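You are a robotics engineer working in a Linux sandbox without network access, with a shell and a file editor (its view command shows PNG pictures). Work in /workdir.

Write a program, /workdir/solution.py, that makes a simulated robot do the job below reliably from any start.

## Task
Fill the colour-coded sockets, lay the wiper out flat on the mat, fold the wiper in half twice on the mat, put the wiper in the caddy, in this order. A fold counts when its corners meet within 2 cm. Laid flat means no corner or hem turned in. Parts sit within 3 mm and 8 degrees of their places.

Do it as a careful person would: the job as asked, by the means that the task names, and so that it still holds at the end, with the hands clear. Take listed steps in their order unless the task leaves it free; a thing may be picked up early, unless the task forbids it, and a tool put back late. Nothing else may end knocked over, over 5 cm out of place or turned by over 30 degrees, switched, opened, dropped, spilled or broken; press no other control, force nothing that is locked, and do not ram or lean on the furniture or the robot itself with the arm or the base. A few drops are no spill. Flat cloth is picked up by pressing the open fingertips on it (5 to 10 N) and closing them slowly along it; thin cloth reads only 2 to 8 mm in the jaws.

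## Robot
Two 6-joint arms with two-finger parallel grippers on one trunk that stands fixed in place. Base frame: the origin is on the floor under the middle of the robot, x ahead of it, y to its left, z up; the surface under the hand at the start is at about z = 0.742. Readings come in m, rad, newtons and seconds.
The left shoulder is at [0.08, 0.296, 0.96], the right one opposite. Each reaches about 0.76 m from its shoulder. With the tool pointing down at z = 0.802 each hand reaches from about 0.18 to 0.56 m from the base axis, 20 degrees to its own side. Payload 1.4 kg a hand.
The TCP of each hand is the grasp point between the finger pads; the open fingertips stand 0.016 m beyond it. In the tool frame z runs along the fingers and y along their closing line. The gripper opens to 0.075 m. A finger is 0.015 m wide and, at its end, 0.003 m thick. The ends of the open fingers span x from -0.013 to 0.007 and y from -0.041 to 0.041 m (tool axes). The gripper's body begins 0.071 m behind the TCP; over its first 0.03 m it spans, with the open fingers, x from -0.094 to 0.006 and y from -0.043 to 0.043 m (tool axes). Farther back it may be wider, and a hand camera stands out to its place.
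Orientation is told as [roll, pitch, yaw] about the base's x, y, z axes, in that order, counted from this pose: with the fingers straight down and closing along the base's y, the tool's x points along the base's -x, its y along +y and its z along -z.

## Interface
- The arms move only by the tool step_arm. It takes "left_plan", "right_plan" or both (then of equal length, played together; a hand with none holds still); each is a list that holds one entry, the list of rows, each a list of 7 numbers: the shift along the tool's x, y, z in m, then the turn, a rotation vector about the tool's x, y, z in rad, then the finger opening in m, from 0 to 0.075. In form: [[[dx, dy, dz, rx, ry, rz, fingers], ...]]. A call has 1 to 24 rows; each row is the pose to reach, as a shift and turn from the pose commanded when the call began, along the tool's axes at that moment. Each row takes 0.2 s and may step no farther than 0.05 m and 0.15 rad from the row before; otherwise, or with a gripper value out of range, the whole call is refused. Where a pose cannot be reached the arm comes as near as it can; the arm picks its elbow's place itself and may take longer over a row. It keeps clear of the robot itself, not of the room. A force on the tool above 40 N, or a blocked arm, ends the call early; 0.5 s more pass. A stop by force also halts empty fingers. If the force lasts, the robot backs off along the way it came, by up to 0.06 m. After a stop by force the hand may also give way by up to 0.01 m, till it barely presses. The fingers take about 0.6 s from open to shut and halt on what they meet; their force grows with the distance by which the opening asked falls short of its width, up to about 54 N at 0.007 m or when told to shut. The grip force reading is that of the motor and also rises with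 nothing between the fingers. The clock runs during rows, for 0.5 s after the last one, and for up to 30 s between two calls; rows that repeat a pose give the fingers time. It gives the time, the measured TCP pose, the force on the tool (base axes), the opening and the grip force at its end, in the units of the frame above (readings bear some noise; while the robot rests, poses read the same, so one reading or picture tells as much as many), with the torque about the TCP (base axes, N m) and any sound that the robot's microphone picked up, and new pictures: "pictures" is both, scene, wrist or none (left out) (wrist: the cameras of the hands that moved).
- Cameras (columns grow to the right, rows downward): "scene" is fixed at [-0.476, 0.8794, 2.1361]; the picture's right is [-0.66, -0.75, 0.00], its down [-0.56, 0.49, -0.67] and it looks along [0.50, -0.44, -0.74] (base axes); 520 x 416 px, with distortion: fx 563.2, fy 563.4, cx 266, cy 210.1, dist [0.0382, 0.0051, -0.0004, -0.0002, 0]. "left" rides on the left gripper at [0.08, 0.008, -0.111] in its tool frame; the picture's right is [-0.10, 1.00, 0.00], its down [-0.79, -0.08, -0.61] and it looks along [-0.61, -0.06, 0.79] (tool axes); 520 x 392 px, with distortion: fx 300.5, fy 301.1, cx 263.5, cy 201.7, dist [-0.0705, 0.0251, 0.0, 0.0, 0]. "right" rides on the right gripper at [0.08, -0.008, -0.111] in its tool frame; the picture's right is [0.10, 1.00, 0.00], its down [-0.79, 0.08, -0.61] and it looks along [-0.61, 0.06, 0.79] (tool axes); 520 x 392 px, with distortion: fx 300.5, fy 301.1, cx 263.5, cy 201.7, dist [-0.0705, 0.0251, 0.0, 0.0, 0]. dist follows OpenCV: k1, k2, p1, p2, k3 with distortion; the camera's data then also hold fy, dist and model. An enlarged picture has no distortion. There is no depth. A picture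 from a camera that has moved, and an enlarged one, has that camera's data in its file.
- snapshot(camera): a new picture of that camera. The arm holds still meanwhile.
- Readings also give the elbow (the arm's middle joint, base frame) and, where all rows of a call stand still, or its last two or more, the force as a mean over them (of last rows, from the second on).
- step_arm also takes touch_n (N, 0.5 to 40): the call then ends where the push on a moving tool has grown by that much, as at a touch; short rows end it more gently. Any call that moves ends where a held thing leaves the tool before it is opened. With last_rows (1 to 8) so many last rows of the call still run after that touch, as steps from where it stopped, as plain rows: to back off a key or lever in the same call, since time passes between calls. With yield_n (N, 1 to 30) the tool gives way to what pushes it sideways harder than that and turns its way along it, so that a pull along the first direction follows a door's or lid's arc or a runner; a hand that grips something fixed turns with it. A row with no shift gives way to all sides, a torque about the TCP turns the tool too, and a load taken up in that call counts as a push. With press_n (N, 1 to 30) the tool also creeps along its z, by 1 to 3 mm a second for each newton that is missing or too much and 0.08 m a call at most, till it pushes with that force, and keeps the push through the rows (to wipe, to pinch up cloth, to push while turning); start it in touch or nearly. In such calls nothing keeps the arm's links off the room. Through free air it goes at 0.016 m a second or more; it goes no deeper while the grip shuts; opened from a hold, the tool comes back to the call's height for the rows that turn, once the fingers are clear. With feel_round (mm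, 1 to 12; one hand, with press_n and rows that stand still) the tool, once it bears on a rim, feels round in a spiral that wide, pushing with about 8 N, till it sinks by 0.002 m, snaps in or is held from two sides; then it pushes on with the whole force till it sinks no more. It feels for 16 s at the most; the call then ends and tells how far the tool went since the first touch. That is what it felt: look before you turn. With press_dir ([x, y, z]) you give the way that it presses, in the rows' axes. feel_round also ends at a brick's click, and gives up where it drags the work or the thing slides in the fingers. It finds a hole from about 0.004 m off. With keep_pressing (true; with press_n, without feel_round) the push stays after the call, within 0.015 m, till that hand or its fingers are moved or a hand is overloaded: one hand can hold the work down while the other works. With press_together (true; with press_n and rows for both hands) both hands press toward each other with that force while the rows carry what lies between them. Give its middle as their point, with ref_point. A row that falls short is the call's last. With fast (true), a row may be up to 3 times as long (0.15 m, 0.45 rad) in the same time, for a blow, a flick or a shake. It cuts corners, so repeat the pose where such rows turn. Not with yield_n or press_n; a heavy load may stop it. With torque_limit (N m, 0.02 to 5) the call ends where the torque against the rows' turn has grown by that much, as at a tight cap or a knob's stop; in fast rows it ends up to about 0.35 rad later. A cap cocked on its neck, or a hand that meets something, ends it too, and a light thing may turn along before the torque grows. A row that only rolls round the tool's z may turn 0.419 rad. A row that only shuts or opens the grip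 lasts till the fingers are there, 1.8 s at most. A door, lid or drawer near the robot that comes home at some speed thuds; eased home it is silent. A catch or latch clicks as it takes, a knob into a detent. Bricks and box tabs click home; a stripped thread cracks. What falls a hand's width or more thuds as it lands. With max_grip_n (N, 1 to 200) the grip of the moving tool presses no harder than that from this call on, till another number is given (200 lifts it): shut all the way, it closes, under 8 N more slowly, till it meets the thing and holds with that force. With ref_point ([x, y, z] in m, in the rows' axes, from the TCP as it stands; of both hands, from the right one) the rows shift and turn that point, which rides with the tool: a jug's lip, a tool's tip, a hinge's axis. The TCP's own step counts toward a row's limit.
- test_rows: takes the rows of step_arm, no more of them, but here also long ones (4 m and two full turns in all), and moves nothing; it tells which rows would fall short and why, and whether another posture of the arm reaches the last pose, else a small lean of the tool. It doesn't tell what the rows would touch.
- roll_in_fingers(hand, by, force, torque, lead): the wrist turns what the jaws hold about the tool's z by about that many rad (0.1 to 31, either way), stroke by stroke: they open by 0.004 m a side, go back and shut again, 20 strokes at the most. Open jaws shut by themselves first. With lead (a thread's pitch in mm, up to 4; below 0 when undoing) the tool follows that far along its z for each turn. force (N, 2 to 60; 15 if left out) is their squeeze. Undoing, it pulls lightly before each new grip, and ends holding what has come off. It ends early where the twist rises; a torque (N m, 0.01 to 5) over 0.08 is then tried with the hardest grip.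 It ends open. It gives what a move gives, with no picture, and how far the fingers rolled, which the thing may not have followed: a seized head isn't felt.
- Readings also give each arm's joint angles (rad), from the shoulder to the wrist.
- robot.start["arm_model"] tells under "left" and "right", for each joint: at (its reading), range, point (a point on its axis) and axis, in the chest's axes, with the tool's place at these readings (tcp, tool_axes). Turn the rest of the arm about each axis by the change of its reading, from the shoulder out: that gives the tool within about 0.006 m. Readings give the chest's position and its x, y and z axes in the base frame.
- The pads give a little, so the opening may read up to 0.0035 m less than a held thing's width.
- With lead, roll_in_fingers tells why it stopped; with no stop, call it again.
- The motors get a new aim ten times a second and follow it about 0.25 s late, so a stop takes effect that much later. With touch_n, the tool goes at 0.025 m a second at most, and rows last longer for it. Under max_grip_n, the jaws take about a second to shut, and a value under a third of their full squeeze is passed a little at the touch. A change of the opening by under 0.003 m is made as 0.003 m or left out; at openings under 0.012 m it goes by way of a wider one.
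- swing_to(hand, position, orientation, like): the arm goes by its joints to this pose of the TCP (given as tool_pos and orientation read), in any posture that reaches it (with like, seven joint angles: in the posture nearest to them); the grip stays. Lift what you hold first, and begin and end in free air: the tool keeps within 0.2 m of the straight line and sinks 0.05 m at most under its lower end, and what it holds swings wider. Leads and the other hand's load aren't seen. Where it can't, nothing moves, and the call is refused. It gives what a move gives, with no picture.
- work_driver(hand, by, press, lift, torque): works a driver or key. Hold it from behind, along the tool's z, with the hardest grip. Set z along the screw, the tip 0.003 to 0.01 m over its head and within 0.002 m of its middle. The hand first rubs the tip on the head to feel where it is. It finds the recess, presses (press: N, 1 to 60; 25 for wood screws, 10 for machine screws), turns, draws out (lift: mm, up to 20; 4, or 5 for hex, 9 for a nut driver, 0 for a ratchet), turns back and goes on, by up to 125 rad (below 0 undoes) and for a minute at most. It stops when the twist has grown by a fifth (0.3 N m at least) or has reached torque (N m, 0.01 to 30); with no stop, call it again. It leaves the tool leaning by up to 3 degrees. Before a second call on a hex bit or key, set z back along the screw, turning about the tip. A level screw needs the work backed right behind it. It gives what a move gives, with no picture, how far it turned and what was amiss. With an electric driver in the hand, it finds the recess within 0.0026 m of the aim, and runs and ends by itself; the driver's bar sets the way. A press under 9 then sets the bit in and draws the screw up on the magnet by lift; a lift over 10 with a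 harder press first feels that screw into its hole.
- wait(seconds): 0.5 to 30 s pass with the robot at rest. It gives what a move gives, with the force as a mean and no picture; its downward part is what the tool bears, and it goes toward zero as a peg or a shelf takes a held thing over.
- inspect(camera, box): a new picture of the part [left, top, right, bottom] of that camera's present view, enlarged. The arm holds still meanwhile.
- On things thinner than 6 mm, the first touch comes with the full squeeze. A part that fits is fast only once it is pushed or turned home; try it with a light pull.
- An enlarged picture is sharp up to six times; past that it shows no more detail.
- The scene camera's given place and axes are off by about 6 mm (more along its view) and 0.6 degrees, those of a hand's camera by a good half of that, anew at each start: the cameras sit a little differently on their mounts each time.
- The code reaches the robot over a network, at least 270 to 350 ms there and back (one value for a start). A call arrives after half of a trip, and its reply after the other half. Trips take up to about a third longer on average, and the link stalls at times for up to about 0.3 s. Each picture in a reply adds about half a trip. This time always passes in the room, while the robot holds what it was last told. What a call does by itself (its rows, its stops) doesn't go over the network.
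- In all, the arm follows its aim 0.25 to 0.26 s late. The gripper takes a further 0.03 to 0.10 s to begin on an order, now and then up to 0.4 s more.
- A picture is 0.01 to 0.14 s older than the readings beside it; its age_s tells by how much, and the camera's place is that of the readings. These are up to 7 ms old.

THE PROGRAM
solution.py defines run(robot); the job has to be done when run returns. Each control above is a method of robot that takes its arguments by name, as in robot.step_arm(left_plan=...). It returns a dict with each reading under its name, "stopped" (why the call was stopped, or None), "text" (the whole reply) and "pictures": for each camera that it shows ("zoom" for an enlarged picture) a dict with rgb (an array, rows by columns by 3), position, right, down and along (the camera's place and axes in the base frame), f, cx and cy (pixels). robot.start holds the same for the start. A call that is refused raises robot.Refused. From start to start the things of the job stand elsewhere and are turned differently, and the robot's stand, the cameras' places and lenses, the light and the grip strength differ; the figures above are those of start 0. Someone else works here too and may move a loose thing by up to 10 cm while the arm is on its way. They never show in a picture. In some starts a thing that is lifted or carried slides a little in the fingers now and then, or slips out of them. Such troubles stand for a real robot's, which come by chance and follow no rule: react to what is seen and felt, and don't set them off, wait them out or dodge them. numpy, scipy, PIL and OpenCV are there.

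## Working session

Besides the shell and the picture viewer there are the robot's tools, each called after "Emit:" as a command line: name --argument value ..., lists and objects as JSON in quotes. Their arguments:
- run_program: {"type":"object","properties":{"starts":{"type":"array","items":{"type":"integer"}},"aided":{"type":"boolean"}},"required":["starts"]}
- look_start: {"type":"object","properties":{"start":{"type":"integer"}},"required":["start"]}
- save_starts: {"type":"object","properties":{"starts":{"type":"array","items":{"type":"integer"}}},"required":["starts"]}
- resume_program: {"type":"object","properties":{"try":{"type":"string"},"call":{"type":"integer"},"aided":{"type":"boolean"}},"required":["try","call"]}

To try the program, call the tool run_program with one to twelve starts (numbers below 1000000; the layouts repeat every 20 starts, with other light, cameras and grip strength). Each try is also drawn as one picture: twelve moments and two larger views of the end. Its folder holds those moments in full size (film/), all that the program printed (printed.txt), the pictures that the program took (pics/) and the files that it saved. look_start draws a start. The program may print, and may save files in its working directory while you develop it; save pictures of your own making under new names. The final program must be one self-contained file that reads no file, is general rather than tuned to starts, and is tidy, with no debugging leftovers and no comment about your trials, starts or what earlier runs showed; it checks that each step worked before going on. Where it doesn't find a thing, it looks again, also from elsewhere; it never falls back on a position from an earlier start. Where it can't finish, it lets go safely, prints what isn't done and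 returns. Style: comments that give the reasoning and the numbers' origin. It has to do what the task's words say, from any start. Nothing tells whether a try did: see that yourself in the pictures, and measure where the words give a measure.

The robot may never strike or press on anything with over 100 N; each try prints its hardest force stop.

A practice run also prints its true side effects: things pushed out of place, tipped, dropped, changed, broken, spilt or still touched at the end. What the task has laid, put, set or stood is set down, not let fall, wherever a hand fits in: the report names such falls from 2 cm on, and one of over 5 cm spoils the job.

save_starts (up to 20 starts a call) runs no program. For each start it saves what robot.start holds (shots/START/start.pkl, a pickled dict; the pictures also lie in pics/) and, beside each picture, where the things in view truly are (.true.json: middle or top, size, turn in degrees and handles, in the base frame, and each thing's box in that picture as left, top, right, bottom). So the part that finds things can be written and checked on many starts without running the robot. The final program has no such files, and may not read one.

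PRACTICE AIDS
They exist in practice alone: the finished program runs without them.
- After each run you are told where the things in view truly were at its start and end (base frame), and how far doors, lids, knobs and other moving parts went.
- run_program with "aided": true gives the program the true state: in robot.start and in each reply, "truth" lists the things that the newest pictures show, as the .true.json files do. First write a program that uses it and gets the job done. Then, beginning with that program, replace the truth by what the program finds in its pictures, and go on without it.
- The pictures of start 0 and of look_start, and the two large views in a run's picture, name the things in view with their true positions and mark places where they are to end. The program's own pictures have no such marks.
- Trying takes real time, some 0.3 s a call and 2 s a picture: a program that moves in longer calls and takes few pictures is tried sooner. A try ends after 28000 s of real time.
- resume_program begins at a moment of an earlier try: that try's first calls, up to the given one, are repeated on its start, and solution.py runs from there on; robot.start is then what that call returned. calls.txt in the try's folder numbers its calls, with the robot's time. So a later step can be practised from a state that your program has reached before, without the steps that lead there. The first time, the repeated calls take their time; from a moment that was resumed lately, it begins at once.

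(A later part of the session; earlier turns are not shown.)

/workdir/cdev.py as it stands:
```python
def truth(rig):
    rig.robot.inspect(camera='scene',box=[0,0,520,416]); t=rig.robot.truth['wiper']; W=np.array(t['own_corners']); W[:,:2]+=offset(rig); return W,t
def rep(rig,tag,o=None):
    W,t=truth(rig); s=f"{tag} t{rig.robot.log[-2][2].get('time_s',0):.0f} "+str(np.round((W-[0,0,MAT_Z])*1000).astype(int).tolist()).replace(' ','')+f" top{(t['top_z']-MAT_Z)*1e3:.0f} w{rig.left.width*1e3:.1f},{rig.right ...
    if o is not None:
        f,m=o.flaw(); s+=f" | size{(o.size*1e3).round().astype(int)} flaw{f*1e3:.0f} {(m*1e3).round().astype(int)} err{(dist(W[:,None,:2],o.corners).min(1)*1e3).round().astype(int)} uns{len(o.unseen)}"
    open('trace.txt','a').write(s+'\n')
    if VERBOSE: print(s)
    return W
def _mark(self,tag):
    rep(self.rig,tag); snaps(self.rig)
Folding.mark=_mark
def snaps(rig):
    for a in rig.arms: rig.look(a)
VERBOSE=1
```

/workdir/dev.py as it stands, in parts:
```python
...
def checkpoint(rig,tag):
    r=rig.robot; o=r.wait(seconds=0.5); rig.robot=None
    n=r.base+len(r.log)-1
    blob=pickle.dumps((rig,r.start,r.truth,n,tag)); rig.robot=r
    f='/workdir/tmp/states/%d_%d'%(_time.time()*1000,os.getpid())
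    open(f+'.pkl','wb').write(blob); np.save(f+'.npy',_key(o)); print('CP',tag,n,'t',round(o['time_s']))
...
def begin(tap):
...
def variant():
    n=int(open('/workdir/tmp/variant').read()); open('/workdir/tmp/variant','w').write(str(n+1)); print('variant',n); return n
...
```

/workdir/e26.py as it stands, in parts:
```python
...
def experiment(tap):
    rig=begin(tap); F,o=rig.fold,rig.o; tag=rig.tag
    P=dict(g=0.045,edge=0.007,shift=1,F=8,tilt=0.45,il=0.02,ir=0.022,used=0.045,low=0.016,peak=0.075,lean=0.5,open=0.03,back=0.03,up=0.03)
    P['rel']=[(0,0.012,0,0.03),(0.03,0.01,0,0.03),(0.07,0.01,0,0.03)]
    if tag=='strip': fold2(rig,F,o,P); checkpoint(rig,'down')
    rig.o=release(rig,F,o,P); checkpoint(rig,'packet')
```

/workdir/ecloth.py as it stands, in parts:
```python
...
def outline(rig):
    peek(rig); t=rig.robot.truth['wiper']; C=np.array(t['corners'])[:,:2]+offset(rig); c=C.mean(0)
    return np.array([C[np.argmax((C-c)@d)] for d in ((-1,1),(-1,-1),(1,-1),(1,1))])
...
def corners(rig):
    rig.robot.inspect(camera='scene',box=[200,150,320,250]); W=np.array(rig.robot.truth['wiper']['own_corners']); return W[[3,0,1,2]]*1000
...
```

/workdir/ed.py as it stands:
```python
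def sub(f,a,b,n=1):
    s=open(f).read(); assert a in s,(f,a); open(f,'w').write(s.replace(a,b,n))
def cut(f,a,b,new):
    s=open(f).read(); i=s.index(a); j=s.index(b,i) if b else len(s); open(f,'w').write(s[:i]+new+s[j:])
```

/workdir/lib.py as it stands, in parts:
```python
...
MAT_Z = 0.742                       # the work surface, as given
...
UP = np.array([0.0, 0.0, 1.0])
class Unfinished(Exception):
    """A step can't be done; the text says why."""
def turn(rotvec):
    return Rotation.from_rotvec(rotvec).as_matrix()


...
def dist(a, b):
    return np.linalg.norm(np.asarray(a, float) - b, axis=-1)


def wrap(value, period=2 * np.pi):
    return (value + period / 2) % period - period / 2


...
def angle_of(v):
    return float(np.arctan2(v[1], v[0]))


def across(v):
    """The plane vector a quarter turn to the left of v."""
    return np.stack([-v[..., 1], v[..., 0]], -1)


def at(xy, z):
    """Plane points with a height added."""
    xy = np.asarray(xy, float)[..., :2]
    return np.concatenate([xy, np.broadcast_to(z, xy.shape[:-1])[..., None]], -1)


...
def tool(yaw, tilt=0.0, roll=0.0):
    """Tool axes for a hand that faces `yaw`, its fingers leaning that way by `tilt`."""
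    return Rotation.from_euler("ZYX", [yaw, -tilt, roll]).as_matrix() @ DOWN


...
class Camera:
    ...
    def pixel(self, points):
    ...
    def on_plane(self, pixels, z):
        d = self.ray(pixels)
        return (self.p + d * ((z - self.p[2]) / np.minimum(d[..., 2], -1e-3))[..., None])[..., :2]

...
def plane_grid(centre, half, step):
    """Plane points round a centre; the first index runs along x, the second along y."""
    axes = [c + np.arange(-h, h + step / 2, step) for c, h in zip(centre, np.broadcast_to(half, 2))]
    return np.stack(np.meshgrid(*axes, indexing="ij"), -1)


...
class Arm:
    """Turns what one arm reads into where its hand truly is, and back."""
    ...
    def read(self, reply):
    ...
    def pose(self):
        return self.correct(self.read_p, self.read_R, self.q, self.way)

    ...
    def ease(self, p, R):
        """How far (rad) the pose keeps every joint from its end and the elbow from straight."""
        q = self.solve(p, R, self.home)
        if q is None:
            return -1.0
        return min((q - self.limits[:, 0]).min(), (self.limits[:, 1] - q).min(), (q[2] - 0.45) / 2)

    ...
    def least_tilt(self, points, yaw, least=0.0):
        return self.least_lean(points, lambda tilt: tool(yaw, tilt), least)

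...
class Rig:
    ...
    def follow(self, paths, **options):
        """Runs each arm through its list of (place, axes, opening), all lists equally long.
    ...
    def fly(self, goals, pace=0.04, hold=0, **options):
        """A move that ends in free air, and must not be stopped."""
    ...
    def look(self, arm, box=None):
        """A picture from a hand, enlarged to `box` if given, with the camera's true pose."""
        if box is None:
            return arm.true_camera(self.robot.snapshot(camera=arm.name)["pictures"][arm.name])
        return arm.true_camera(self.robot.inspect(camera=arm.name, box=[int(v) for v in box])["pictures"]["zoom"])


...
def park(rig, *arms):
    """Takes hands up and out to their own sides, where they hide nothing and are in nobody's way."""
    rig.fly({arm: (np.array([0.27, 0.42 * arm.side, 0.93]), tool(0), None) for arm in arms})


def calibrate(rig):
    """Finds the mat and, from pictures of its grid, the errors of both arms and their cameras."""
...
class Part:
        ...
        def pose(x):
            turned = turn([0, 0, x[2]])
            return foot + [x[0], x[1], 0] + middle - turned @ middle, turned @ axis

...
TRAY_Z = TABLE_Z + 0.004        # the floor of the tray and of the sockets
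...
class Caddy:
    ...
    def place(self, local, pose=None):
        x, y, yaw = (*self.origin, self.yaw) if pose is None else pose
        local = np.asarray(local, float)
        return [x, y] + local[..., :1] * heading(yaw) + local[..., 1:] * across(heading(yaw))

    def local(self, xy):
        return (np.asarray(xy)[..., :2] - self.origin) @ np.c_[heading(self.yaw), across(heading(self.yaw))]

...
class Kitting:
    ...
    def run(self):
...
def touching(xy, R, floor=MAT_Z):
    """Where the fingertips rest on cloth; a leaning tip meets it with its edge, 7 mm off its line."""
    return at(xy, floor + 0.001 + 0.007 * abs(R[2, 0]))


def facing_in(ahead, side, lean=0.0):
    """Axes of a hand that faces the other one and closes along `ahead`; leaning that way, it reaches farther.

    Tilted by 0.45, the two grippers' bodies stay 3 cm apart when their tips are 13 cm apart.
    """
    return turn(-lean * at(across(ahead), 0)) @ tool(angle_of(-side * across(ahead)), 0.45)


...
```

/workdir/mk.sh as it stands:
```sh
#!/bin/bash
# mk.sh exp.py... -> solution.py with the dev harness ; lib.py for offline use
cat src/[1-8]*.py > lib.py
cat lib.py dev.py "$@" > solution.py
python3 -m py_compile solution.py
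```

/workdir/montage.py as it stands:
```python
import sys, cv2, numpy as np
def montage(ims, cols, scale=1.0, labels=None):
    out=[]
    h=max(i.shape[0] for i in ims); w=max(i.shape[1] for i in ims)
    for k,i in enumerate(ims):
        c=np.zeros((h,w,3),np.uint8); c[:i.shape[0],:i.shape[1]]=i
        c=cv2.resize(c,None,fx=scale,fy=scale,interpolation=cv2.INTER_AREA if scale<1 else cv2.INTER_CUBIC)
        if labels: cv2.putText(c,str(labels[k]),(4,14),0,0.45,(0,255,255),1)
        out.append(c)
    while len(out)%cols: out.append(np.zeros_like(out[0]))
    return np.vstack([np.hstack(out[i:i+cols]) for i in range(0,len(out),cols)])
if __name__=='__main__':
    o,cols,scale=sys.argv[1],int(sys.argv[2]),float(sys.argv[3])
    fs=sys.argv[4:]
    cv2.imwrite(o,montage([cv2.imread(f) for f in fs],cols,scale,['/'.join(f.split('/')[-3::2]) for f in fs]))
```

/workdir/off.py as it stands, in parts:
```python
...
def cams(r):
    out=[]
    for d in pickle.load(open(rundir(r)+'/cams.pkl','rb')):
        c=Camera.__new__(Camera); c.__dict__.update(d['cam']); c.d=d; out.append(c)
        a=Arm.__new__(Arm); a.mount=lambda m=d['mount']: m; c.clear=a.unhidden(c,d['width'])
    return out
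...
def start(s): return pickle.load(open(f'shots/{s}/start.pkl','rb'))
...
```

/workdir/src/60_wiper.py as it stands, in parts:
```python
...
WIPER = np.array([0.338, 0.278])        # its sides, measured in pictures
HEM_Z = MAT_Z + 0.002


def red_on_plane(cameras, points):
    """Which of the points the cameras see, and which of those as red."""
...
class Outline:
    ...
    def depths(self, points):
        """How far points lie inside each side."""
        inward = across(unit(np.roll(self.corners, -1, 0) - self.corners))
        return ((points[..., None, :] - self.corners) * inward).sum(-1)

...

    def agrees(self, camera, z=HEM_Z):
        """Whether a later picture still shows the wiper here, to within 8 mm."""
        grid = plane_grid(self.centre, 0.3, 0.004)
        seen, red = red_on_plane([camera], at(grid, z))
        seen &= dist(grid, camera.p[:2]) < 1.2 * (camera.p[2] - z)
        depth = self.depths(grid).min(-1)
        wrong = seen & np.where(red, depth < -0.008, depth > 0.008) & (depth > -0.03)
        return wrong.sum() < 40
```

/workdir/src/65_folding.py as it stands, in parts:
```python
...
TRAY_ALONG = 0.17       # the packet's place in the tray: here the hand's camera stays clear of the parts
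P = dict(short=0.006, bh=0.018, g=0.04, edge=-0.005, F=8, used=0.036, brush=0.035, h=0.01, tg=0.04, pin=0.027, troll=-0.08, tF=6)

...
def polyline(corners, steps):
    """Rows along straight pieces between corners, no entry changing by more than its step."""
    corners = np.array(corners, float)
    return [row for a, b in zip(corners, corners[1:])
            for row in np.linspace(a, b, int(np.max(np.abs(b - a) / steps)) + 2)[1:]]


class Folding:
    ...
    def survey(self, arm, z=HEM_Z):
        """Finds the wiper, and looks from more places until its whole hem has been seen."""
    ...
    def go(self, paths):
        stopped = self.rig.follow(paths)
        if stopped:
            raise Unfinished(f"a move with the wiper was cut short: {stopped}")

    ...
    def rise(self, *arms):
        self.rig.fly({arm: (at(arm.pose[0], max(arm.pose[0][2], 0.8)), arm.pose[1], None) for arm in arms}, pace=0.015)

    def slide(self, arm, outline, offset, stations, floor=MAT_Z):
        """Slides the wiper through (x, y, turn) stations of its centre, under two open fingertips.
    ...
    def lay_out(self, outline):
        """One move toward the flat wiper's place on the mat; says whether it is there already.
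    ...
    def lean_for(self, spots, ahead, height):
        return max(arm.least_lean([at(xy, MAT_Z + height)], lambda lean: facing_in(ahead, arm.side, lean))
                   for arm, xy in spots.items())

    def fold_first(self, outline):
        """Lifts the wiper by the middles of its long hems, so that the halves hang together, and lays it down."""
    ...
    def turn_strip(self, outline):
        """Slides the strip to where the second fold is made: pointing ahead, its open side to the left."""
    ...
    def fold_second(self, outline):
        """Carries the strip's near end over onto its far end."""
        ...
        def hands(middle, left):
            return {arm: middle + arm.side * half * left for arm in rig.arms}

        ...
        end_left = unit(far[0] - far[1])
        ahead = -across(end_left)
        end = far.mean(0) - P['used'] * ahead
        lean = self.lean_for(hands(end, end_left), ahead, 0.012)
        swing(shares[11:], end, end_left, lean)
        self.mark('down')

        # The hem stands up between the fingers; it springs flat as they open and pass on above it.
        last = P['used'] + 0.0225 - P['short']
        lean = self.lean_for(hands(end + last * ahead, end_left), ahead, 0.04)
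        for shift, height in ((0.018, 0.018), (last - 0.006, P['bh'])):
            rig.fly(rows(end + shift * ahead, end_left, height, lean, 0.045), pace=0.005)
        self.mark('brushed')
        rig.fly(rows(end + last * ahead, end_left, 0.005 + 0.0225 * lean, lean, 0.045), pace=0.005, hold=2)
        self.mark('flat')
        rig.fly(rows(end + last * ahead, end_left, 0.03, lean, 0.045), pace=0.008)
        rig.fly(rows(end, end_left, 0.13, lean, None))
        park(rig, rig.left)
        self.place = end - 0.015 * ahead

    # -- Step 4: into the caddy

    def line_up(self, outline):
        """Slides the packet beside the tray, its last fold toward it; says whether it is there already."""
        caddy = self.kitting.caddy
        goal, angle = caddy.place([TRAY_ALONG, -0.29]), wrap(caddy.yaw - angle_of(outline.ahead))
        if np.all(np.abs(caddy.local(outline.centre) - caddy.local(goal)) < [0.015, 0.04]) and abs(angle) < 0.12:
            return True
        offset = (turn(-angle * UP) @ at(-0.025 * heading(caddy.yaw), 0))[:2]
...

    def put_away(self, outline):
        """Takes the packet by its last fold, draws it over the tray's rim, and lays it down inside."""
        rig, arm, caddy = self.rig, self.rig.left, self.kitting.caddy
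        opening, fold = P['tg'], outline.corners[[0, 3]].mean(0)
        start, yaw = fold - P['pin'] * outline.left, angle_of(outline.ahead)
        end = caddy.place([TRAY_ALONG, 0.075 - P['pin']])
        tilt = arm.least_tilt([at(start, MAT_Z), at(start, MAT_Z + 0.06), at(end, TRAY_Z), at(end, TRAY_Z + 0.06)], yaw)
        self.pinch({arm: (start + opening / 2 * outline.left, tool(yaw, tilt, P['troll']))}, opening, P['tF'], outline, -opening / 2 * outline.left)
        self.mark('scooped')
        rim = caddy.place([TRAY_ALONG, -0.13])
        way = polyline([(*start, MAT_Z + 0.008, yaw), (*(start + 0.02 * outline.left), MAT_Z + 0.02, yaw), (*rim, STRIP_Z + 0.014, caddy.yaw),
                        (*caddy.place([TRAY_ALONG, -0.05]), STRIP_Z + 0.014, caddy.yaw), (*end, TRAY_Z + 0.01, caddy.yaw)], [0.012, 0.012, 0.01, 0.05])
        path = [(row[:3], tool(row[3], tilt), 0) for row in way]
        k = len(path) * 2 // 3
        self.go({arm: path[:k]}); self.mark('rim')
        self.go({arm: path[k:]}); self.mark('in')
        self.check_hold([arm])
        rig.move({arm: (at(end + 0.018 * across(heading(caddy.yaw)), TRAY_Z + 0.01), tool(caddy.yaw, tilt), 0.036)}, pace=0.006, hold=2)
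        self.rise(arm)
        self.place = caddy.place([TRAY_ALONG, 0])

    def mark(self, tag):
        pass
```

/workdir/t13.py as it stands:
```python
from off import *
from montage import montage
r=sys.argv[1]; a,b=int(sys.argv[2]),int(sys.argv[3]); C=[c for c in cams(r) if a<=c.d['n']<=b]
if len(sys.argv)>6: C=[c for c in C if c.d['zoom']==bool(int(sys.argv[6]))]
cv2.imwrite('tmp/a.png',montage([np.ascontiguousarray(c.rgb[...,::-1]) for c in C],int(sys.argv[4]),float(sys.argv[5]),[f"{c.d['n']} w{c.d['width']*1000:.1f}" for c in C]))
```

Emit:
resume_program --try "069_start0" --call 234 --aided true

```text
start 0: the program ran to its end; ended at 384 s after 34 calls; force stops 0; side effects: none; picture: runs/078_start0/film.png
truly, at the start (base frame, m): oil dropper middle [0.234, 0.334, 0.782], turned 131.0 degrees; tip brush middle [0.233, 0.413, 0.776], turned 118.0 degrees; green gauge middle [0.215, 0.179, 0.773], turned -56.0 degrees; red gauge middle [0.249, 0.243, 0.773], turned -59.0 degrees; wax stick middle [0.323, 0.478, 0.771], turned -139.0 degrees; wiper middle [0.451, -0.362, 0.742], its own corners [[0.273, -0.248, 0.744], [0.298, -0.513, 0.742], [0.635, -0.481, 0.741], [0.603, -0.205, 0.743]], 99% lying open; mat top [0.42, -0.07, 0.742], turned -90.0 degrees; caddy top [0.488, 0.275, 0.744], turned -90.0 degrees; caddy middle [0.46, 0.275, 0.752], turned -90.0 degrees
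truly, at the end (base frame, m): oil dropper middle [0.327, 0.355, 0.786], turned 143.0 degrees; tip brush middle [0.328, 0.314, 0.78], turned 130.0 degrees; green gauge middle [0.328, 0.275, 0.776], turned -78.0 degrees; red gauge middle [0.328, 0.235, 0.776], turned -79.0 degrees; wax stick middle [0.328, 0.194, 0.774], turned -127.0 degrees; wiper middle [0.481, -0.062, 0.746], its own corners [[0.529, 0.02, 0.761], [0.535, 0.019, 0.743], [0.536, 0.022, 0.745], [0.555, 0.019, 0.752]], 27% lying open; mat top [0.42, -0.07, 0.742], turned -90.0 degrees; caddy top [0.488, 0.275, 0.744], turned -90.0 degrees; caddy middle [0.46, 0.275, 0.752], turned -90.0 degrees; leaflet middle [0.769, 0.01, 0.873], turned -90.0 degrees
variant 1
{'g': 0.07, 'used': 0.064}
pinched t352 [[322,-3,4],[536,14,1],[537,17,3],[321,4,6]] top32 w4.3,3.8
mid[[539.0, 15.0], [545.0, -148.0]] t0 [[390,0,81],[537,14,1],[538,17,3],[389,8,84]] top109 w4.3,3.8
down t362 [[474,4,12],[537,14,1],[539,16,3],[472,11,15]] top43 w4.3,3.8
brushed t368 [[513,13,14],[538,13,1],[540,16,3],[559,13,10]] top27 w44.4,44.9
flat t372 [[517,10,6],[542,12,1],[543,15,2],[562,12,9]] top24 w44.4,45.1
packet t0 [[535,14,19],[541,13,1],[542,16,3],[561,13,10]] top19 w44.4,74.9 | size[165 145] flaw48 [4 3 1 5] err[28 22 22  5] uns0
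fold2 28
```

```bash
cd /workdir && cat > e31.py <<'E'
def experiment(tap):
    rig=begin(tap); F=rig.fold; r,l=rig.right,rig.left; o=rig.o
    left=o.ahead; ahead=-o.left
    W=truth(rig)[0]; c=W[np.argsort(W[:,2])[:2],:2].mean(0); rep(rig,'begin')
    for f,tip,g,g1 in ((4,0.005,0.032,0.026),(4,0.005,0.032,0.02),(4,0.005,0.032,0.013),(8,0.005,0.032,0.013)):
        R=facing_in(ahead,1,0.0); xy=c+(tip-g/2)*ahead-0.014*left; s=xy-0.03*ahead
        rig.fly({l:(at(s,0.8),R,g)}); rig.fly({l:(at(s,MAT_Z+0.018),R,g)},pace=0.01)
        rig.fly({l:(touching(xy-0.004*ahead,R)+0.011*UP,R,g)},pace=0.006)
        lag=(xy-0.004*ahead)-l.pose[0][:2]; aim=xy+lag
        rig.follow({l:[(touching(aim,R)+0.008*UP,R,g)]+[(touching(aim,R)+0.003*UP,R,g,f*k) for k in (0,0.3,0.6,1,1)]})
        rep(rig,f'on {f} {g1} tip{((l.pose[0][:2]-c)@ahead*1e3+g*500).round()}'); rig.look(l,[170,120,350,255])
        row=lambda w:(touching(aim-(g-w)/2*ahead,R)+0.003*UP,R,w,f)
        rig.follow({l:[row(w) for w in np.linspace(g,g1,5)]+[row(g1)]})
        rep(rig,'shut'); rig.look(l,[170,120,350,255])
        rig.follow({l:[row(w) for w in np.linspace(g1,g,5)]+[(touching(aim,R)+0.003*UP,R,g,f*k) for k in (1,0.6,0.3,0)]})
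        rig.fly({l:(at(xy,0.8),R,g)},pace=0.01); rep(rig,'off'); rig.look(l,[170,120,350,255])
E
./mk.sh cdev.py e31.py
```

```text
(no output)
```

Emit:
resume_program --try "071_start0" --call 264 --aided true

```text
start 0: the program ran to its end; ended at 452 s after 54 calls; force stops 0; side effects: none; picture: runs/079_start0/film.png
truly, at the start (base frame, m): oil dropper middle [0.234, 0.334, 0.782], turned 131.0 degrees; tip brush middle [0.233, 0.413, 0.776], turned 118.0 degrees; green gauge middle [0.215, 0.179, 0.773], turned -56.0 degrees; red gauge middle [0.249, 0.243, 0.773], turned -59.0 degrees; wax stick middle [0.323, 0.478, 0.771], turned -139.0 degrees; wiper middle [0.451, -0.362, 0.742], its own corners [[0.273, -0.248, 0.744], [0.298, -0.513, 0.742], [0.635, -0.481, 0.741], [0.603, -0.205, 0.743]], 99% lying open; mat top [0.42, -0.07, 0.742], turned -90.0 degrees; caddy top [0.488, 0.275, 0.744], turned -90.0 degrees; caddy middle [0.46, 0.275, 0.752], turned -90.0 degrees
truly, at the end (base frame, m): oil dropper middle [0.327, 0.355, 0.786], turned 143.0 degrees; tip brush middle [0.328, 0.314, 0.78], turned 130.0 degrees; green gauge middle [0.328, 0.275, 0.776], turned -78.0 degrees; red gauge middle [0.328, 0.235, 0.776], turned -79.0 degrees; wax stick middle [0.328, 0.194, 0.774], turned -127.0 degrees; wiper middle [0.464, -0.062, 0.746], its own corners [[0.519, 0.021, 0.748], [0.52, 0.018, 0.743], [0.522, 0.02, 0.744], [0.531, 0.023, 0.752]], 26% lying open; mat top [0.42, -0.07, 0.742], turned -90.0 degrees; caddy top [0.488, 0.275, 0.744], turned -90.0 degrees; leaflet middle [0.769, 0.01, 0.873], turned -90.0 degrees; caddy middle [0.46, 0.275, 0.752], turned -90.0 degrees
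begin t0 [[529,7,20],[532,10,1],[533,13,3],[534,14,18]] top22 w45.4,74.6
on 4 0.026 tip4.0 t388 [[541,8,2],[532,10,1],[533,13,1],[544,14,1]] top22 w32.4,74.6
shut t397 [[535,7,2],[531,10,0],[532,13,1],[543,13,2]] top22 w25.9,74.6
off t402 [[539,9,12],[532,11,1],[533,13,2],[543,14,11]] top22 w31.7,74.6
on 4 0.02 tip5.0 t410 [[541,9,2],[532,10,1],[533,13,2],[544,14,1]] top22 w31.7,74.6
shut t413 [[529,9,3],[531,11,0],[531,13,1],[541,13,7]] top22 w19.0,74.6
off t418 [[536,10,7],[531,11,1],[532,13,2],[543,15,7]] top22 w31.7,74.6
on 4 0.013 tip5.0 t426 [[536,10,3],[531,11,1],[532,13,1],[543,15,1]] top22 w31.7,74.6
shut t429 [[520,8,3],[530,11,0],[530,13,1],[541,13,6]] top21 w11.5,74.6
off t434 [[533,12,7],[530,11,1],[531,13,2],[542,15,7]] top21 w32.2,74.6
on 8 0.013 tip4.0 t442 [[533,12,3],[530,11,1],[531,13,1],[542,15,1]] top21 w32.2,74.6
shut t445 [[518,11,3],[528,11,0],[529,13,1],[538,14,9]] top21 w12.2,74.6
off t451 [[525,15,6],[526,12,1],[528,14,2],[537,17,10]] top21 w31.9,74.6
```

```bash
cd /workdir && python3 t13.py last 0 999 6 0.48
```

```text
(no output)
```

View /workdir/tmp/a.png

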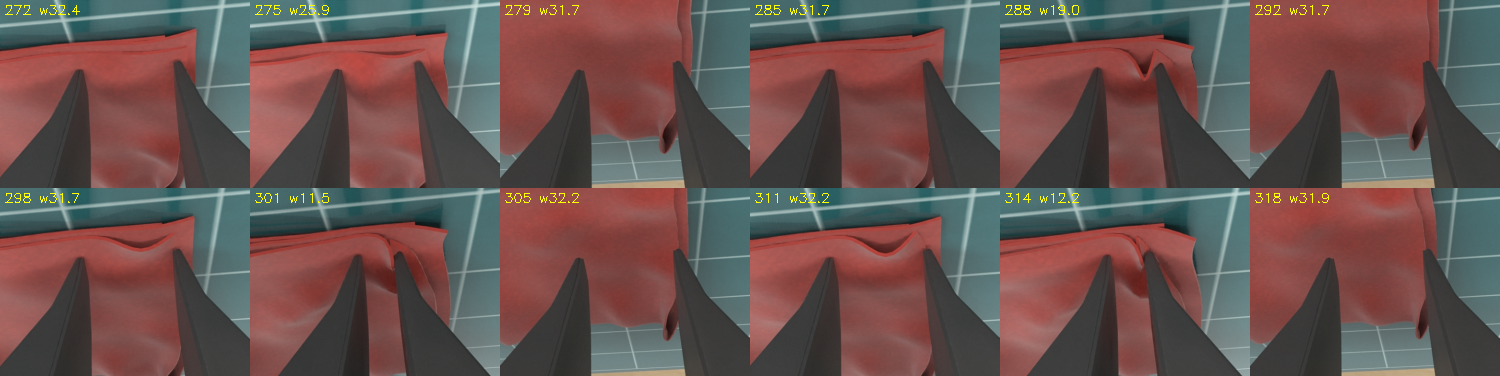

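```bash
cd /workdir && cat > t16.py <<'E'
import pickle
from lib import *
st=pickle.load(open('shots/0/start.pkl','rb'))
L,R=Arm(st,'left'),Arm(st,'right')
ah=np.array([1.,0])
for mat in [(.42,-.07),(.52,-.12),(.52,-.02),(.47,-.12),(.52,-.07),(.57,-.02)]:
    far=max(.26,mat[0]-.235+.015)+.278
    print(mat,round(far,3),[[round(min(a.ease(at([far-.02,mat[1]+a.side*.068],MAT_Z+h),turn(-lean*at(across(ah),0))@tool(-a.side*np.pi/2,t)) for h in (0,0.03)),2) for t,lean in ((.45,0),(.6,0),(.75,0),(.45,.15),(.45,.3))] for a in (L,R)])
E
python3 t16.py | sed 's/np.float64//g'
```

```text
(0.42, -0.07) 0.538 [[(0.18), (0.29), (0.37), (0.36), (0.48)], [(0.41), (0.44), (0.46), (0.54), (0.65)]]
(0.52, -0.12) 0.578 [[-1.0, -1.0, (-0.03), -1.0, (0.21)], [(0.25), (0.27), (0.28), (0.43), (0.56)]]
(0.52, -0.02) 0.578 [[(0.01), (0.16), (0.24), (0.29), (0.44)], [(0.14), (0.22), (0.28), (0.35), (0.49)]]
(0.47, -0.12) 0.538 [[-1.0, (0.16), (0.28), (0.23), (0.37)], [(0.43), (0.45), (0.45), (0.56), (0.67)]]
(0.52, -0.07) 0.578 [[-1.0, (-0.01), (0.16), (0.16), (0.35)], [(0.22), (0.26), (0.29), (0.4), (0.53)]]
(0.57, -0.02) 0.628 [[-1.0, -1.0, -1.0, -1.0, (0.22)], [-1.0, -1.0, -1.0, (0.03), (0.29)]]
```

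```bash
cd /workdir && python3 - <<'E'
from ed import *
f='src/65_folding.py'
s=open(f).read()
a=s.index("        last = P['used'] + 0.0225"); b=s.index("        rig.fly(rows(end, end_left, 0.13, lean, None))")
s=s[:a]+"""        lean = self.lean_for(hands(end + P['brush'] * ahead, end_left), ahead, 0.04)
        for shift, height in ((0.014, 0.016), (P['brush'], 0.03)):
            rig.fly(rows(end + shift * ahead, end_left, height, lean, 0.045), pace=0.005)
        self.mark('brushed')
"""+s[b:]
s=s.replace("used=0.036","used=0.04")
a=s.index("    # -- Step 4"); b=s.index("    def put_away")
s=s[:a]+'''    def turn_packet(self, outline):
        """Turns the packet so that its last fold faces the tray; says whether it does already."""
        angle = wrap(self.kitting.caddy.yaw - angle_of(outline.ahead))
        if abs(angle) < 0.3:
            return True
        self.slide(self.rig.right, outline, np.zeros(2), [(*outline.centre, angle)])
        return False

    def flatten_hem(self, outline):
        """Takes out the kink that the pinch leaves 15 mm from the upper hem.

        Pressed flat, the hem springs back to 45 degrees.  So it is bent the other way: one fingertip
        holds it down and draws it 12 mm toward the other, which raises a small arch at the kink.
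        """
        rig, arm, left, yaw = self.rig, self.rig.right, outline.left, angle_of(outline.ahead)
        wide, narrow, force = 0.032, 0.02, 4
        for spot in outline.corners[2] - 0.014 * outline.ahead, outline.corners[1] + 0.014 * outline.ahead:
            xy = spot + (P['hem'] + wide / 2) * left
            R = tool(yaw, arm.least_tilt([at(xy, MAT_Z), at(xy, MAT_Z + 0.06)], yaw))
            rig.fly({arm: (at(xy + 0.03 * left, MAT_Z + 0.06), R, wide)})
            if not outline.agrees(rig.look(arm), PACKET_Z):
                raise Unfinished("the wiper is no longer where it was")
            # Coming from behind, the finger lays the hem outward; from above it might curl it in.
            for behind, height in (0.03, 0.018), (0.004, 0.011):
                rig.fly({arm: (touching(xy + behind * left, R) + height * UP, R, wide)}, pace=0.008)
            aim = touching(2 * xy + 0.004 * left - arm.pose[0][:2], R, MAT_Z + 0.003)
            rows = polyline([(wide, 0), (wide, 1), (wide, 1), (narrow, 1), (narrow, 1), (wide, 1), (wide, 0)], [0.003, 0.35])
            self.go({arm: [(aim + at((wide - gap) / 2 * left, 0), R, gap, force * share) for gap, share in rows]})
            self.rise(arm)
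            self.mark('flattened')

    # -- Step 4: into the caddy

    def line_up(self, outline):
        """Slides the packet beside the tray; says whether it is there already."""
        caddy = self.kitting.caddy
        goal, angle = caddy.place([TRAY_ALONG, -0.29]), wrap(caddy.yaw - angle_of(outline.ahead))
        if np.all(np.abs(caddy.local(outline.centre) - caddy.local(goal)) < [0.015, 0.04]) and abs(angle) < 0.12:
            return True
        self.slide(self.rig.right, outline, -0.025 * outline.ahead, [(*goal, angle)])
        return False

'''+s[b:]
s=s.replace("P = dict(short=0.006, bh=0.018, ","P = dict(hem=0.003, ")
open(f,'w').write(s)
f='src/60_wiper.py'
sub(f,"HEM_Z = MAT_Z + 0.002\n","HEM_Z = MAT_Z + 0.002\nPACKET_Z = MAT_Z + 0.005\n")
sub(f,'''    def agrees(self, camera, z=HEM_Z):
        """Whether a later picture still shows the wiper here, to within 8 mm."""
        grid = plane_grid(self.centre, 0.3, 0.004)
        seen, red = red_on_plane([camera], at(grid, z))
        seen &= dist(grid, camera.p[:2]) < 1.2 * (camera.p[2] - z)
        depth = self.depths(grid).min(-1)
        wrong = seen & np.where(red, depth < -0.008, depth > 0.008) & (depth > -0.03)
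        return wrong.sum() < 40
''','''    def agrees(self, camera, z=HEM_Z):
        """Whether a later picture still shows the wiper here, to within 8 mm."""
        grid = plane_grid(self.centre, 0.3, 0.004)
        seen, red = red_on_plane([camera], at(grid, z))
        seen &= dist(grid, camera.p[:2]) < 1.2 * (camera.p[2] - z)
        depth = self.depths(grid).min(-1)
        # Folds stand up to 22 mm high, and so hide more of the mat than they lie on.
        raised = self.depths(camera.on_plane(camera.pixel(at(grid, z)), z + 0.022)).min(-1)
        wrong = seen & np.where(red, np.maximum(depth, raised) < -0.008, depth > 0.008) & (depth > -0.04)
        return wrong.sum() < 40
''')
E
cat > c1.py <<'E'
def worst(W): return round(dist(W[:,None],W).max()*1e3)
def experiment(tap):
    rig=begin(tap); r,l=rig.right,rig.left; tag=rig.tag
    if tag=='start': calibrate(rig); checkpoint(rig,'cal'); tag='cal'
    if tag=='cal':
        K=rig.kit=Kitting(rig); K.run(); park(rig,l); checkpoint(rig,'parts'); tag='parts'
    if tag=='parts':
        F=rig.fold=Folding(rig,rig.kit)
        for _ in range(6):
            o=F.survey(r); rep(rig,'lay',o)
            if F.lay_out(o): break
        rig.o=o; checkpoint(rig,'flat'); tag='flat'
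    F,o=rig.fold,rig.o
    if tag=='flat':
        F.fold_first(o); tag='strip'
    if tag=='strip':
        for _ in range(3):
            o=F.survey(r); W=rep(rig,'strip',o)
            if F.turn_strip(o): break
        print('fold1',np.sort(dist(W[:,None],W).ravel())[[4,6]].round(3)*1e3)
        rig.o=o; checkpoint(rig,'turned'); tag='turned'
    if tag=='turned':
        F.fold_second(o); o=F.survey(r,PACKET_Z); W=rep(rig,'packet',o); print('fold2',worst(W))
        rig.o=o; checkpoint(rig,'packet'); tag='packet'
    if tag=='packet':
        for _ in range(3):
            if F.turn_packet(o): break
            o=F.survey(r,PACKET_Z); W=rep(rig,'spun',o)
        F.flatten_hem(o); o=F.survey(r,PACKET_Z); W=rep(rig,'ironed',o); print('ironed',worst(W))
        for _ in range(3):
            if F.line_up(o): break
            o=F.survey(r,PACKET_Z); W=rep(rig,'lined',o)
        print('lined',worst(W)); park(rig,r); rig.o=o; checkpoint(rig,'lined'); tag='lined'
    if tag=='lined':
        F.put_away(o); o=F.survey(l,TRAY_Z+0.005); W=rep(rig,'tray',o); print('tray',worst(W)); park(rig,l,r)
E
./mk.sh cdev.py c1.py
```

```text
(no output)
```

Emit:
resume_program --try "069_start0" --call 234 --aided true

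```text
start 0: the program ran to its end; ended at 396 s after 40 calls; force stops 0; side effects: none; picture: runs/080_start0/film.png
truly, at the start (base frame, m): oil dropper middle [0.234, 0.334, 0.782], turned 131.0 degrees; tip brush middle [0.233, 0.413, 0.776], turned 118.0 degrees; green gauge middle [0.215, 0.179, 0.773], turned -56.0 degrees; red gauge middle [0.249, 0.243, 0.773], turned -59.0 degrees; wax stick middle [0.323, 0.478, 0.771], turned -139.0 degrees; wiper middle [0.451, -0.362, 0.742], its own corners [[0.273, -0.248, 0.744], [0.298, -0.513, 0.742], [0.635, -0.481, 0.741], [0.603, -0.205, 0.743]], 99% lying open; mat top [0.42, -0.07, 0.742], turned -90.0 degrees; caddy top [0.488, 0.275, 0.744], turned -90.0 degrees; caddy middle [0.46, 0.275, 0.752], turned -90.0 degrees
truly, at the end (base frame, m): oil dropper middle [0.327, 0.355, 0.786], turned 143.0 degrees; tip brush middle [0.328, 0.314, 0.78], turned 130.0 degrees; green gauge middle [0.328, 0.275, 0.776], turned -78.0 degrees; red gauge middle [0.328, 0.235, 0.776], turned -79.0 degrees; wax stick middle [0.328, 0.194, 0.774], turned -127.0 degrees; wiper middle [0.465, -0.062, 0.746], its own corners [[0.542, -0.112, 0.762], [0.547, -0.124, 0.743], [0.549, -0.125, 0.745], [0.548, -0.118, 0.76]], 26% lying open; mat top [0.42, -0.07, 0.742], turned -90.0 degrees; caddy top [0.488, 0.275, 0.744], turned -90.0 degrees; caddy middle [0.46, 0.275, 0.752], turned -90.0 degrees; leaflet middle [0.769, 0.01, 0.873], turned -90.0 degrees
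pinched t350 [[290,0,3],[530,12,1],[531,14,3],[289,6,7]] top21 w3.8,3.8
mid[[531.0, 13.0], [537.0, -151.0]] t0 [[383,5,81],[530,12,1],[531,14,3],[382,10,85]] top98 w3.8,3.8
down t361 [[493,4,14],[530,12,1],[531,14,3],[492,10,19]] top30 w3.8,3.8
brushed t366 [[515,7,20],[530,12,1],[531,14,3],[522,14,18]] top21 w45.4,44.9
packet t0 [[515,7,20],[530,12,1],[531,14,3],[522,14,18]] top21 w45.4,74.9 | size[169 138] flaw7 [4 4 7 5] err[23  7  6 15] uns0
fold2 25
CP packet 264 t 378
spun t0 [[548,-118,20],[553,-130,1],[555,-131,3],[554,-124,18]] top20 w45.4,74.9 | size[170 136] flaw8 [5 3 4 3] err[14  1  2  7] uns0
Traceback (most recent call last):
  File "solution.py", line 548, in fly
    stopped = self.move(goals, pace, hold, **options)
  File "solution.py", line 544, in move
    return self.follow(self.line(goals, pace, hold), **options)
           ~~~~~~~~~~~^^^^^^^^^^^^^^^^^^^^^^^^^^^^^^^^^^^^^^^^^
  File "solution.py", line 502, in follow
    raise Unfinished(f"the {arm.name} hand can't reach {np.round(p, 3)}")
<run_path>.Unfinished: the right hand can't reach [ 0.538 -0.082  0.802]
```

```bash
cd /workdir && python3 - <<'E'
from ed import *
f='src/65_folding.py'
sub(f,"R = tool(yaw, arm.least_tilt([at(xy, MAT_Z), at(xy, MAT_Z + 0.06)], yaw))\n            rig.fly({arm: (at(xy + 0.03 * left, MAT_Z + 0.06), R, wide)})","above = at(xy + 0.03 * left, MAT_Z + 0.06)\n            R = tool(yaw, arm.least_tilt([at(above, MAT_Z), at(xy, MAT_Z), above], yaw))\n            rig.fly({arm: (above, R, wide)})")
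sub(f,"used=0.04,","used=0.036,")
E
./mk.sh cdev.py c1.py
```

```text
(no output)
```

Emit:
resume_program --try "080_start0" --call 264 --aided true

```text
start 0: the program ran to its end; ended at 474 s after 65 calls; force stops 0; side effects: none; picture: runs/081_start0/film.png
truly, at the start (base frame, m): oil dropper middle [0.234, 0.334, 0.782], turned 131.0 degrees; tip brush middle [0.233, 0.413, 0.776], turned 118.0 degrees; green gauge middle [0.215, 0.179, 0.773], turned -56.0 degrees; red gauge middle [0.249, 0.243, 0.773], turned -59.0 degrees; wax stick middle [0.323, 0.478, 0.771], turned -139.0 degrees; wiper middle [0.451, -0.362, 0.742], its own corners [[0.273, -0.248, 0.744], [0.298, -0.513, 0.742], [0.635, -0.481, 0.741], [0.603, -0.205, 0.743]], 99% lying open; mat top [0.42, -0.07, 0.742], turned -90.0 degrees; caddy top [0.488, 0.275, 0.744], turned -90.0 degrees; caddy middle [0.46, 0.275, 0.752], turned -90.0 degrees
truly, at the end (base frame, m): oil dropper middle [0.327, 0.355, 0.786], turned 143.0 degrees; tip brush middle [0.328, 0.314, 0.78], turned 130.0 degrees; green gauge middle [0.328, 0.275, 0.776], turned -78.0 degrees; red gauge middle [0.328, 0.235, 0.776], turned -79.0 degrees; wax stick middle [0.328, 0.194, 0.774], turned -127.0 degrees; wiper middle [0.495, 0.262, 0.748], its own corners [[0.576, 0.216, 0.764], [0.57, 0.189, 0.745], [0.572, 0.189, 0.747], [0.573, 0.198, 0.762]], 26% lying open; mat top [0.42, -0.07, 0.742], turned -90.0 degrees; caddy top [0.488, 0.275, 0.744], turned -90.0 degrees; caddy middle [0.46, 0.275, 0.752], turned -90.0 degrees
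spun t0 [[548,-118,20],[553,-130,1],[555,-131,3],[554,-124,18]] top20 w45.4,74.9 | size[170 136] flaw8 [4 3 4 3] err[14  1  2  7] uns0
flattened t408 [[550,-132,20],[554,-141,1],[556,-142,3],[556,-135,18]] top20 w45.4,32.2
flattened t421 [[552,-131,20],[556,-140,1],[558,-142,3],[557,-135,18]] top20 w45.4,32.4
ironed t0 [[552,-131,20],[556,-140,1],[558,-142,3],[557,-135,18]] top20 w45.4,74.9 | size[170 138] flaw12 [5 7 1 5] err[6 3 6 3] uns0
ironed 21
lined t0 [[579,-81,20],[582,-90,1],[585,-91,3],[584,-84,18]] top20 w45.4,74.9 | size[170 135] flaw8 [4 2 4 4] err[12  3  3  9] uns0
lined 21
CP lined 307 t 443
scooped t454 [[582,-71,20],[583,-86,1],[585,-87,3],[585,-79,18]] top25 w8.6,74.9
rim t460 [[579,114,19],[573,95,1],[576,93,3],[576,101,17]] top49 w8.4,74.9
in t464 [[581,211,22],[576,183,3],[578,183,5],[579,192,20]] top31 w8.4,74.9
tray t0 [[582,210,22],[576,183,3],[578,183,5],[579,192,20]] top22 w74.4,74.9 | size[172 140] flaw6 [4 4 8 3] err[29  6  4 11] uns0
tray 34
```

```bash
cd /workdir && python3 - <<'E'
from off import *
from montage import montage
C=[c for c in cams('last')]
C=[c for c in C if (c.d['arm']=='right' and c.d['n']<307 and c.d['pose'][0][2]<0.9) or (c.d['arm']=='left' and c.d['n']>307)]
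cv2.imwrite('tmp/a.png',montage([np.ascontiguousarray(c.rgb[...,::-1]) for c in C],4,0.7,[f"{c.d['n']} w{c.d['width']*1000:.1f}" for c in C]))
E
```

```text
(no output)
```

View /workdir/tmp/a.png

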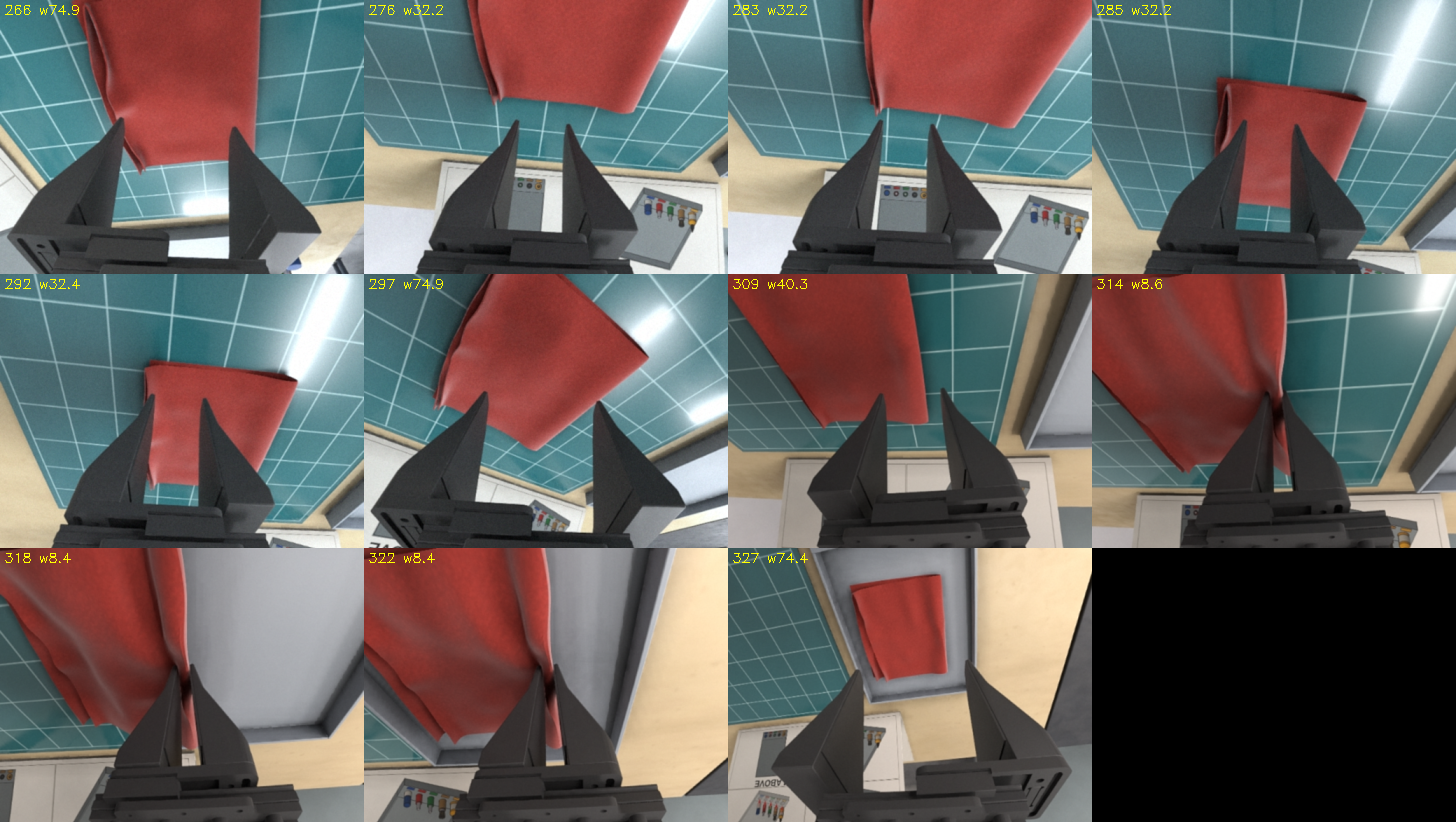

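```bash
cd /workdir && cat > e32.py <<'E'
def _mark(self,tag):
    W=truth(self.rig)[0]; print(tag,((W-W[1])*1e3).round().astype(int)[[0,3,2]].tolist(),'w',round(self.rig.left.width*1e3,1)); self.rig.look(self.rig.left)
Folding.mark=_mark
def experiment(tap):
    rig=begin(tap); F=rig.fold; r,l=rig.right,rig.left; o=rig.o
    v=VAR[variant()]; P.update(v); print(v); F.mark('begin')
    F.put_away(o); F.mark('out'); o=F.survey(l,TRAY_Z+0.005)
VAR=[dict(pin=0.017,tg=0.03),dict(pin=0.022,tg=0.035),dict(pin=0.027,troll=-0.2,tF=10)]
E
echo 0 > tmp/variant; ./mk.sh cdev.py e32.py
```

```text
(no output)
```

Emit:
resume_program --try "081_start0" --call 307 --aided true

```text
start 0: the program ran to its end; ended at 472 s after 21 calls; force stops 0; side effects: none; picture: runs/082_start0/film.png
truly, at the start (base frame, m): oil dropper middle [0.234, 0.334, 0.782], turned 131.0 degrees; tip brush middle [0.233, 0.413, 0.776], turned 118.0 degrees; green gauge middle [0.215, 0.179, 0.773], turned -56.0 degrees; red gauge middle [0.249, 0.243, 0.773], turned -59.0 degrees; wax stick middle [0.323, 0.478, 0.771], turned -139.0 degrees; wiper middle [0.451, -0.362, 0.742], its own corners [[0.273, -0.248, 0.744], [0.298, -0.513, 0.742], [0.635, -0.481, 0.741], [0.603, -0.205, 0.743]], 99% lying open; mat top [0.42, -0.07, 0.742], turned -90.0 degrees; caddy top [0.488, 0.275, 0.744], turned -90.0 degrees; caddy middle [0.46, 0.275, 0.752], turned -90.0 degrees
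truly, at the end (base frame, m): oil dropper middle [0.327, 0.355, 0.786], turned 143.0 degrees; tip brush middle [0.328, 0.314, 0.78], turned 130.0 degrees; green gauge middle [0.328, 0.275, 0.776], turned -78.0 degrees; red gauge middle [0.328, 0.235, 0.776], turned -79.0 degrees; wax stick middle [0.328, 0.194, 0.774], turned -127.0 degrees; wiper middle [0.493, 0.27, 0.748], its own corners [[0.569, 0.211, 0.763], [0.57, 0.202, 0.745], [0.572, 0.202, 0.747], [0.572, 0.209, 0.761]], 26% lying open; mat top [0.42, -0.07, 0.742], turned -90.0 degrees; caddy top [0.488, 0.275, 0.744], turned -90.0 degrees; caddy middle [0.46, 0.275, 0.752], turned -90.0 degrees
variant 0
{'pin': 0.017, 'tg': 0.03}
begin [[-3, 9, 19], [2, 6, 17], [3, -1, 2]] w 45.4
scooped [[-2, 9, 19], [2, 6, 17], [3, -2, 2]] w 2.9
rim [[-2, 4, 18], [2, 2, 15], [2, -1, 2]] w 2.9
in [[-1, 8, 18], [2, 6, 16], [2, 0, 2]] w 2.9
out [[-1, 9, 18], [2, 7, 16], [2, 0, 2]] w 36.0
```

Emit:
resume_program --try "081_start0" --call 307 --aided true

```text
start 0: the program ran to its end; ended at 472 s after 21 calls; force stops 0; side effects: none; picture: runs/083_start0/film.png
truly, at the start (base frame, m): oil dropper middle [0.234, 0.334, 0.782], turned 131.0 degrees; tip brush middle [0.233, 0.413, 0.776], turned 118.0 degrees; green gauge middle [0.215, 0.179, 0.773], turned -56.0 degrees; red gauge middle [0.249, 0.243, 0.773], turned -59.0 degrees; wax stick middle [0.323, 0.478, 0.771], turned -139.0 degrees; wiper middle [0.451, -0.362, 0.742], its own corners [[0.273, -0.248, 0.744], [0.298, -0.513, 0.742], [0.635, -0.481, 0.741], [0.603, -0.205, 0.743]], 99% lying open; mat top [0.42, -0.07, 0.742], turned -90.0 degrees; caddy top [0.488, 0.275, 0.744], turned -90.0 degrees; caddy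 middle [0.46, 0.275, 0.752], turned -90.0 degrees
truly, at the end (base frame, m): oil dropper middle [0.327, 0.355, 0.786], turned 143.0 degrees; tip brush middle [0.328, 0.314, 0.78], turned 130.0 degrees; green gauge middle [0.328, 0.275, 0.776], turned -78.0 degrees; red gauge middle [0.328, 0.235, 0.776], turned -79.0 degrees; wax stick middle [0.328, 0.194, 0.774], turned -127.0 degrees; wiper middle [0.499, 0.267, 0.748], its own corners [[0.585, 0.227, 0.763], [0.575, 0.198, 0.745], [0.578, 0.198, 0.747], [0.579, 0.208, 0.762]], 27% lying open; mat top [0.42, -0.07, 0.742], turned -90.0 degrees; caddy top [0.488, 0.275, 0.744], turned -90.0 degrees; caddy middle [0.46, 0.275, 0.752], turned -90.0 degrees
variant 1
{'pin': 0.022, 'tg': 0.035}
begin [[-3, 9, 19], [2, 6, 17], [3, -1, 2]] w 45.4
scooped [[4, 23, 19], [2, 8, 17], [2, -1, 2]] w 6.2
rim [[10, 21, 17], [3, 7, 16], [2, -1, 2]] w 6.2
in [[10, 29, 18], [4, 10, 17], [3, 0, 2]] w 6.2
out [[10, 29, 18], [4, 10, 17], [3, 0, 2]] w 36.2
```

Emit:
resume_program --try "081_start0" --call 307 --aided true

```text
start 0: the program ran to its end; ended at 459 s after 10 calls; force stops 0; side effects: none; picture: runs/084_start0/film.png
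truly, at the start (base frame, m): oil dropper middle [0.234, 0.334, 0.782], turned 131.0 degrees; tip brush middle [0.233, 0.413, 0.776], turned 118.0 degrees; green gauge middle [0.215, 0.179, 0.773], turned -56.0 degrees; red gauge middle [0.249, 0.243, 0.773], turned -59.0 degrees; wax stick middle [0.323, 0.478, 0.771], turned -139.0 degrees; wiper middle [0.451, -0.362, 0.742], its own corners [[0.273, -0.248, 0.744], [0.298, -0.513, 0.742], [0.635, -0.481, 0.741], [0.603, -0.205, 0.743]], 99% lying open; mat top [0.42, -0.07, 0.742], turned -90.0 degrees; caddy top [0.488, 0.275, 0.744], turned -90.0 degrees; caddy middle [0.46, 0.275, 0.752], turned -90.0 degrees
truly, at the end (base frame, m): oil dropper middle [0.327, 0.355, 0.786], turned 143.0 degrees; tip brush middle [0.328, 0.314, 0.78], turned 130.0 degrees; green gauge middle [0.328, 0.275, 0.776], turned -78.0 degrees; red gauge middle [0.328, 0.235, 0.776], turned -79.0 degrees; wax stick middle [0.328, 0.194, 0.774], turned -127.0 degrees; wiper middle [0.499, -0.026, 0.746], its own corners [[0.577, -0.075, 0.762], [0.579, -0.091, 0.743], [0.581, -0.092, 0.745], [0.58, -0.083, 0.76]], 27% lying open; mat top [0.42, -0.07, 0.742], turned -90.0 degrees; caddy top [0.488, 0.275, 0.744], turned -90.0 degrees; caddy middle [0.46, 0.275, 0.752], turned -90.0 degrees; leaflet middle [0.769, 0.01, 0.873], turned -90.0 degrees
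variant 2
{'pin': 0.027, 'troll': -0.2, 'tF': 10}
begin [[-3, 9, 19], [2, 6, 17], [3, -1, 2]] w 45.4
scooped [[-2, 16, 19], [1, 8, 17], [2, -2, 2]] w 1.2
Traceback (most recent call last):
  File "solution.py", line 1910, in experiment
    F.put_away(o); F.mark('out'); o=F.survey(l,TRAY_Z+0.005)
    ~~~~~~~~~~^^^
  File "solution.py", line 1813, in put_away
    self.go({arm: path[:k]}); self.mark('rim')
    ~~~~~~~^^^^^^^^^^^^^^^^^
  File "solution.py", line 1575, in go
    raise Unfinished(f"a move with the wiper was cut short: {stopped}")
<run_path>.Unfinished: a move with the wiper was cut short: stopped in row 4 (left hand): the held thing left the tool; the commanded pose is now the measured one
```

```bash
cd /workdir && sed -i 's/^VAR=.*/VAR=[dict(pin=0.012,tg=0.03),dict(pin=0.007,tg=0.025)]/' e32.py; echo 0 > tmp/variant; ./mk.sh cdev.py e32.py
```

```text
(no output)
```

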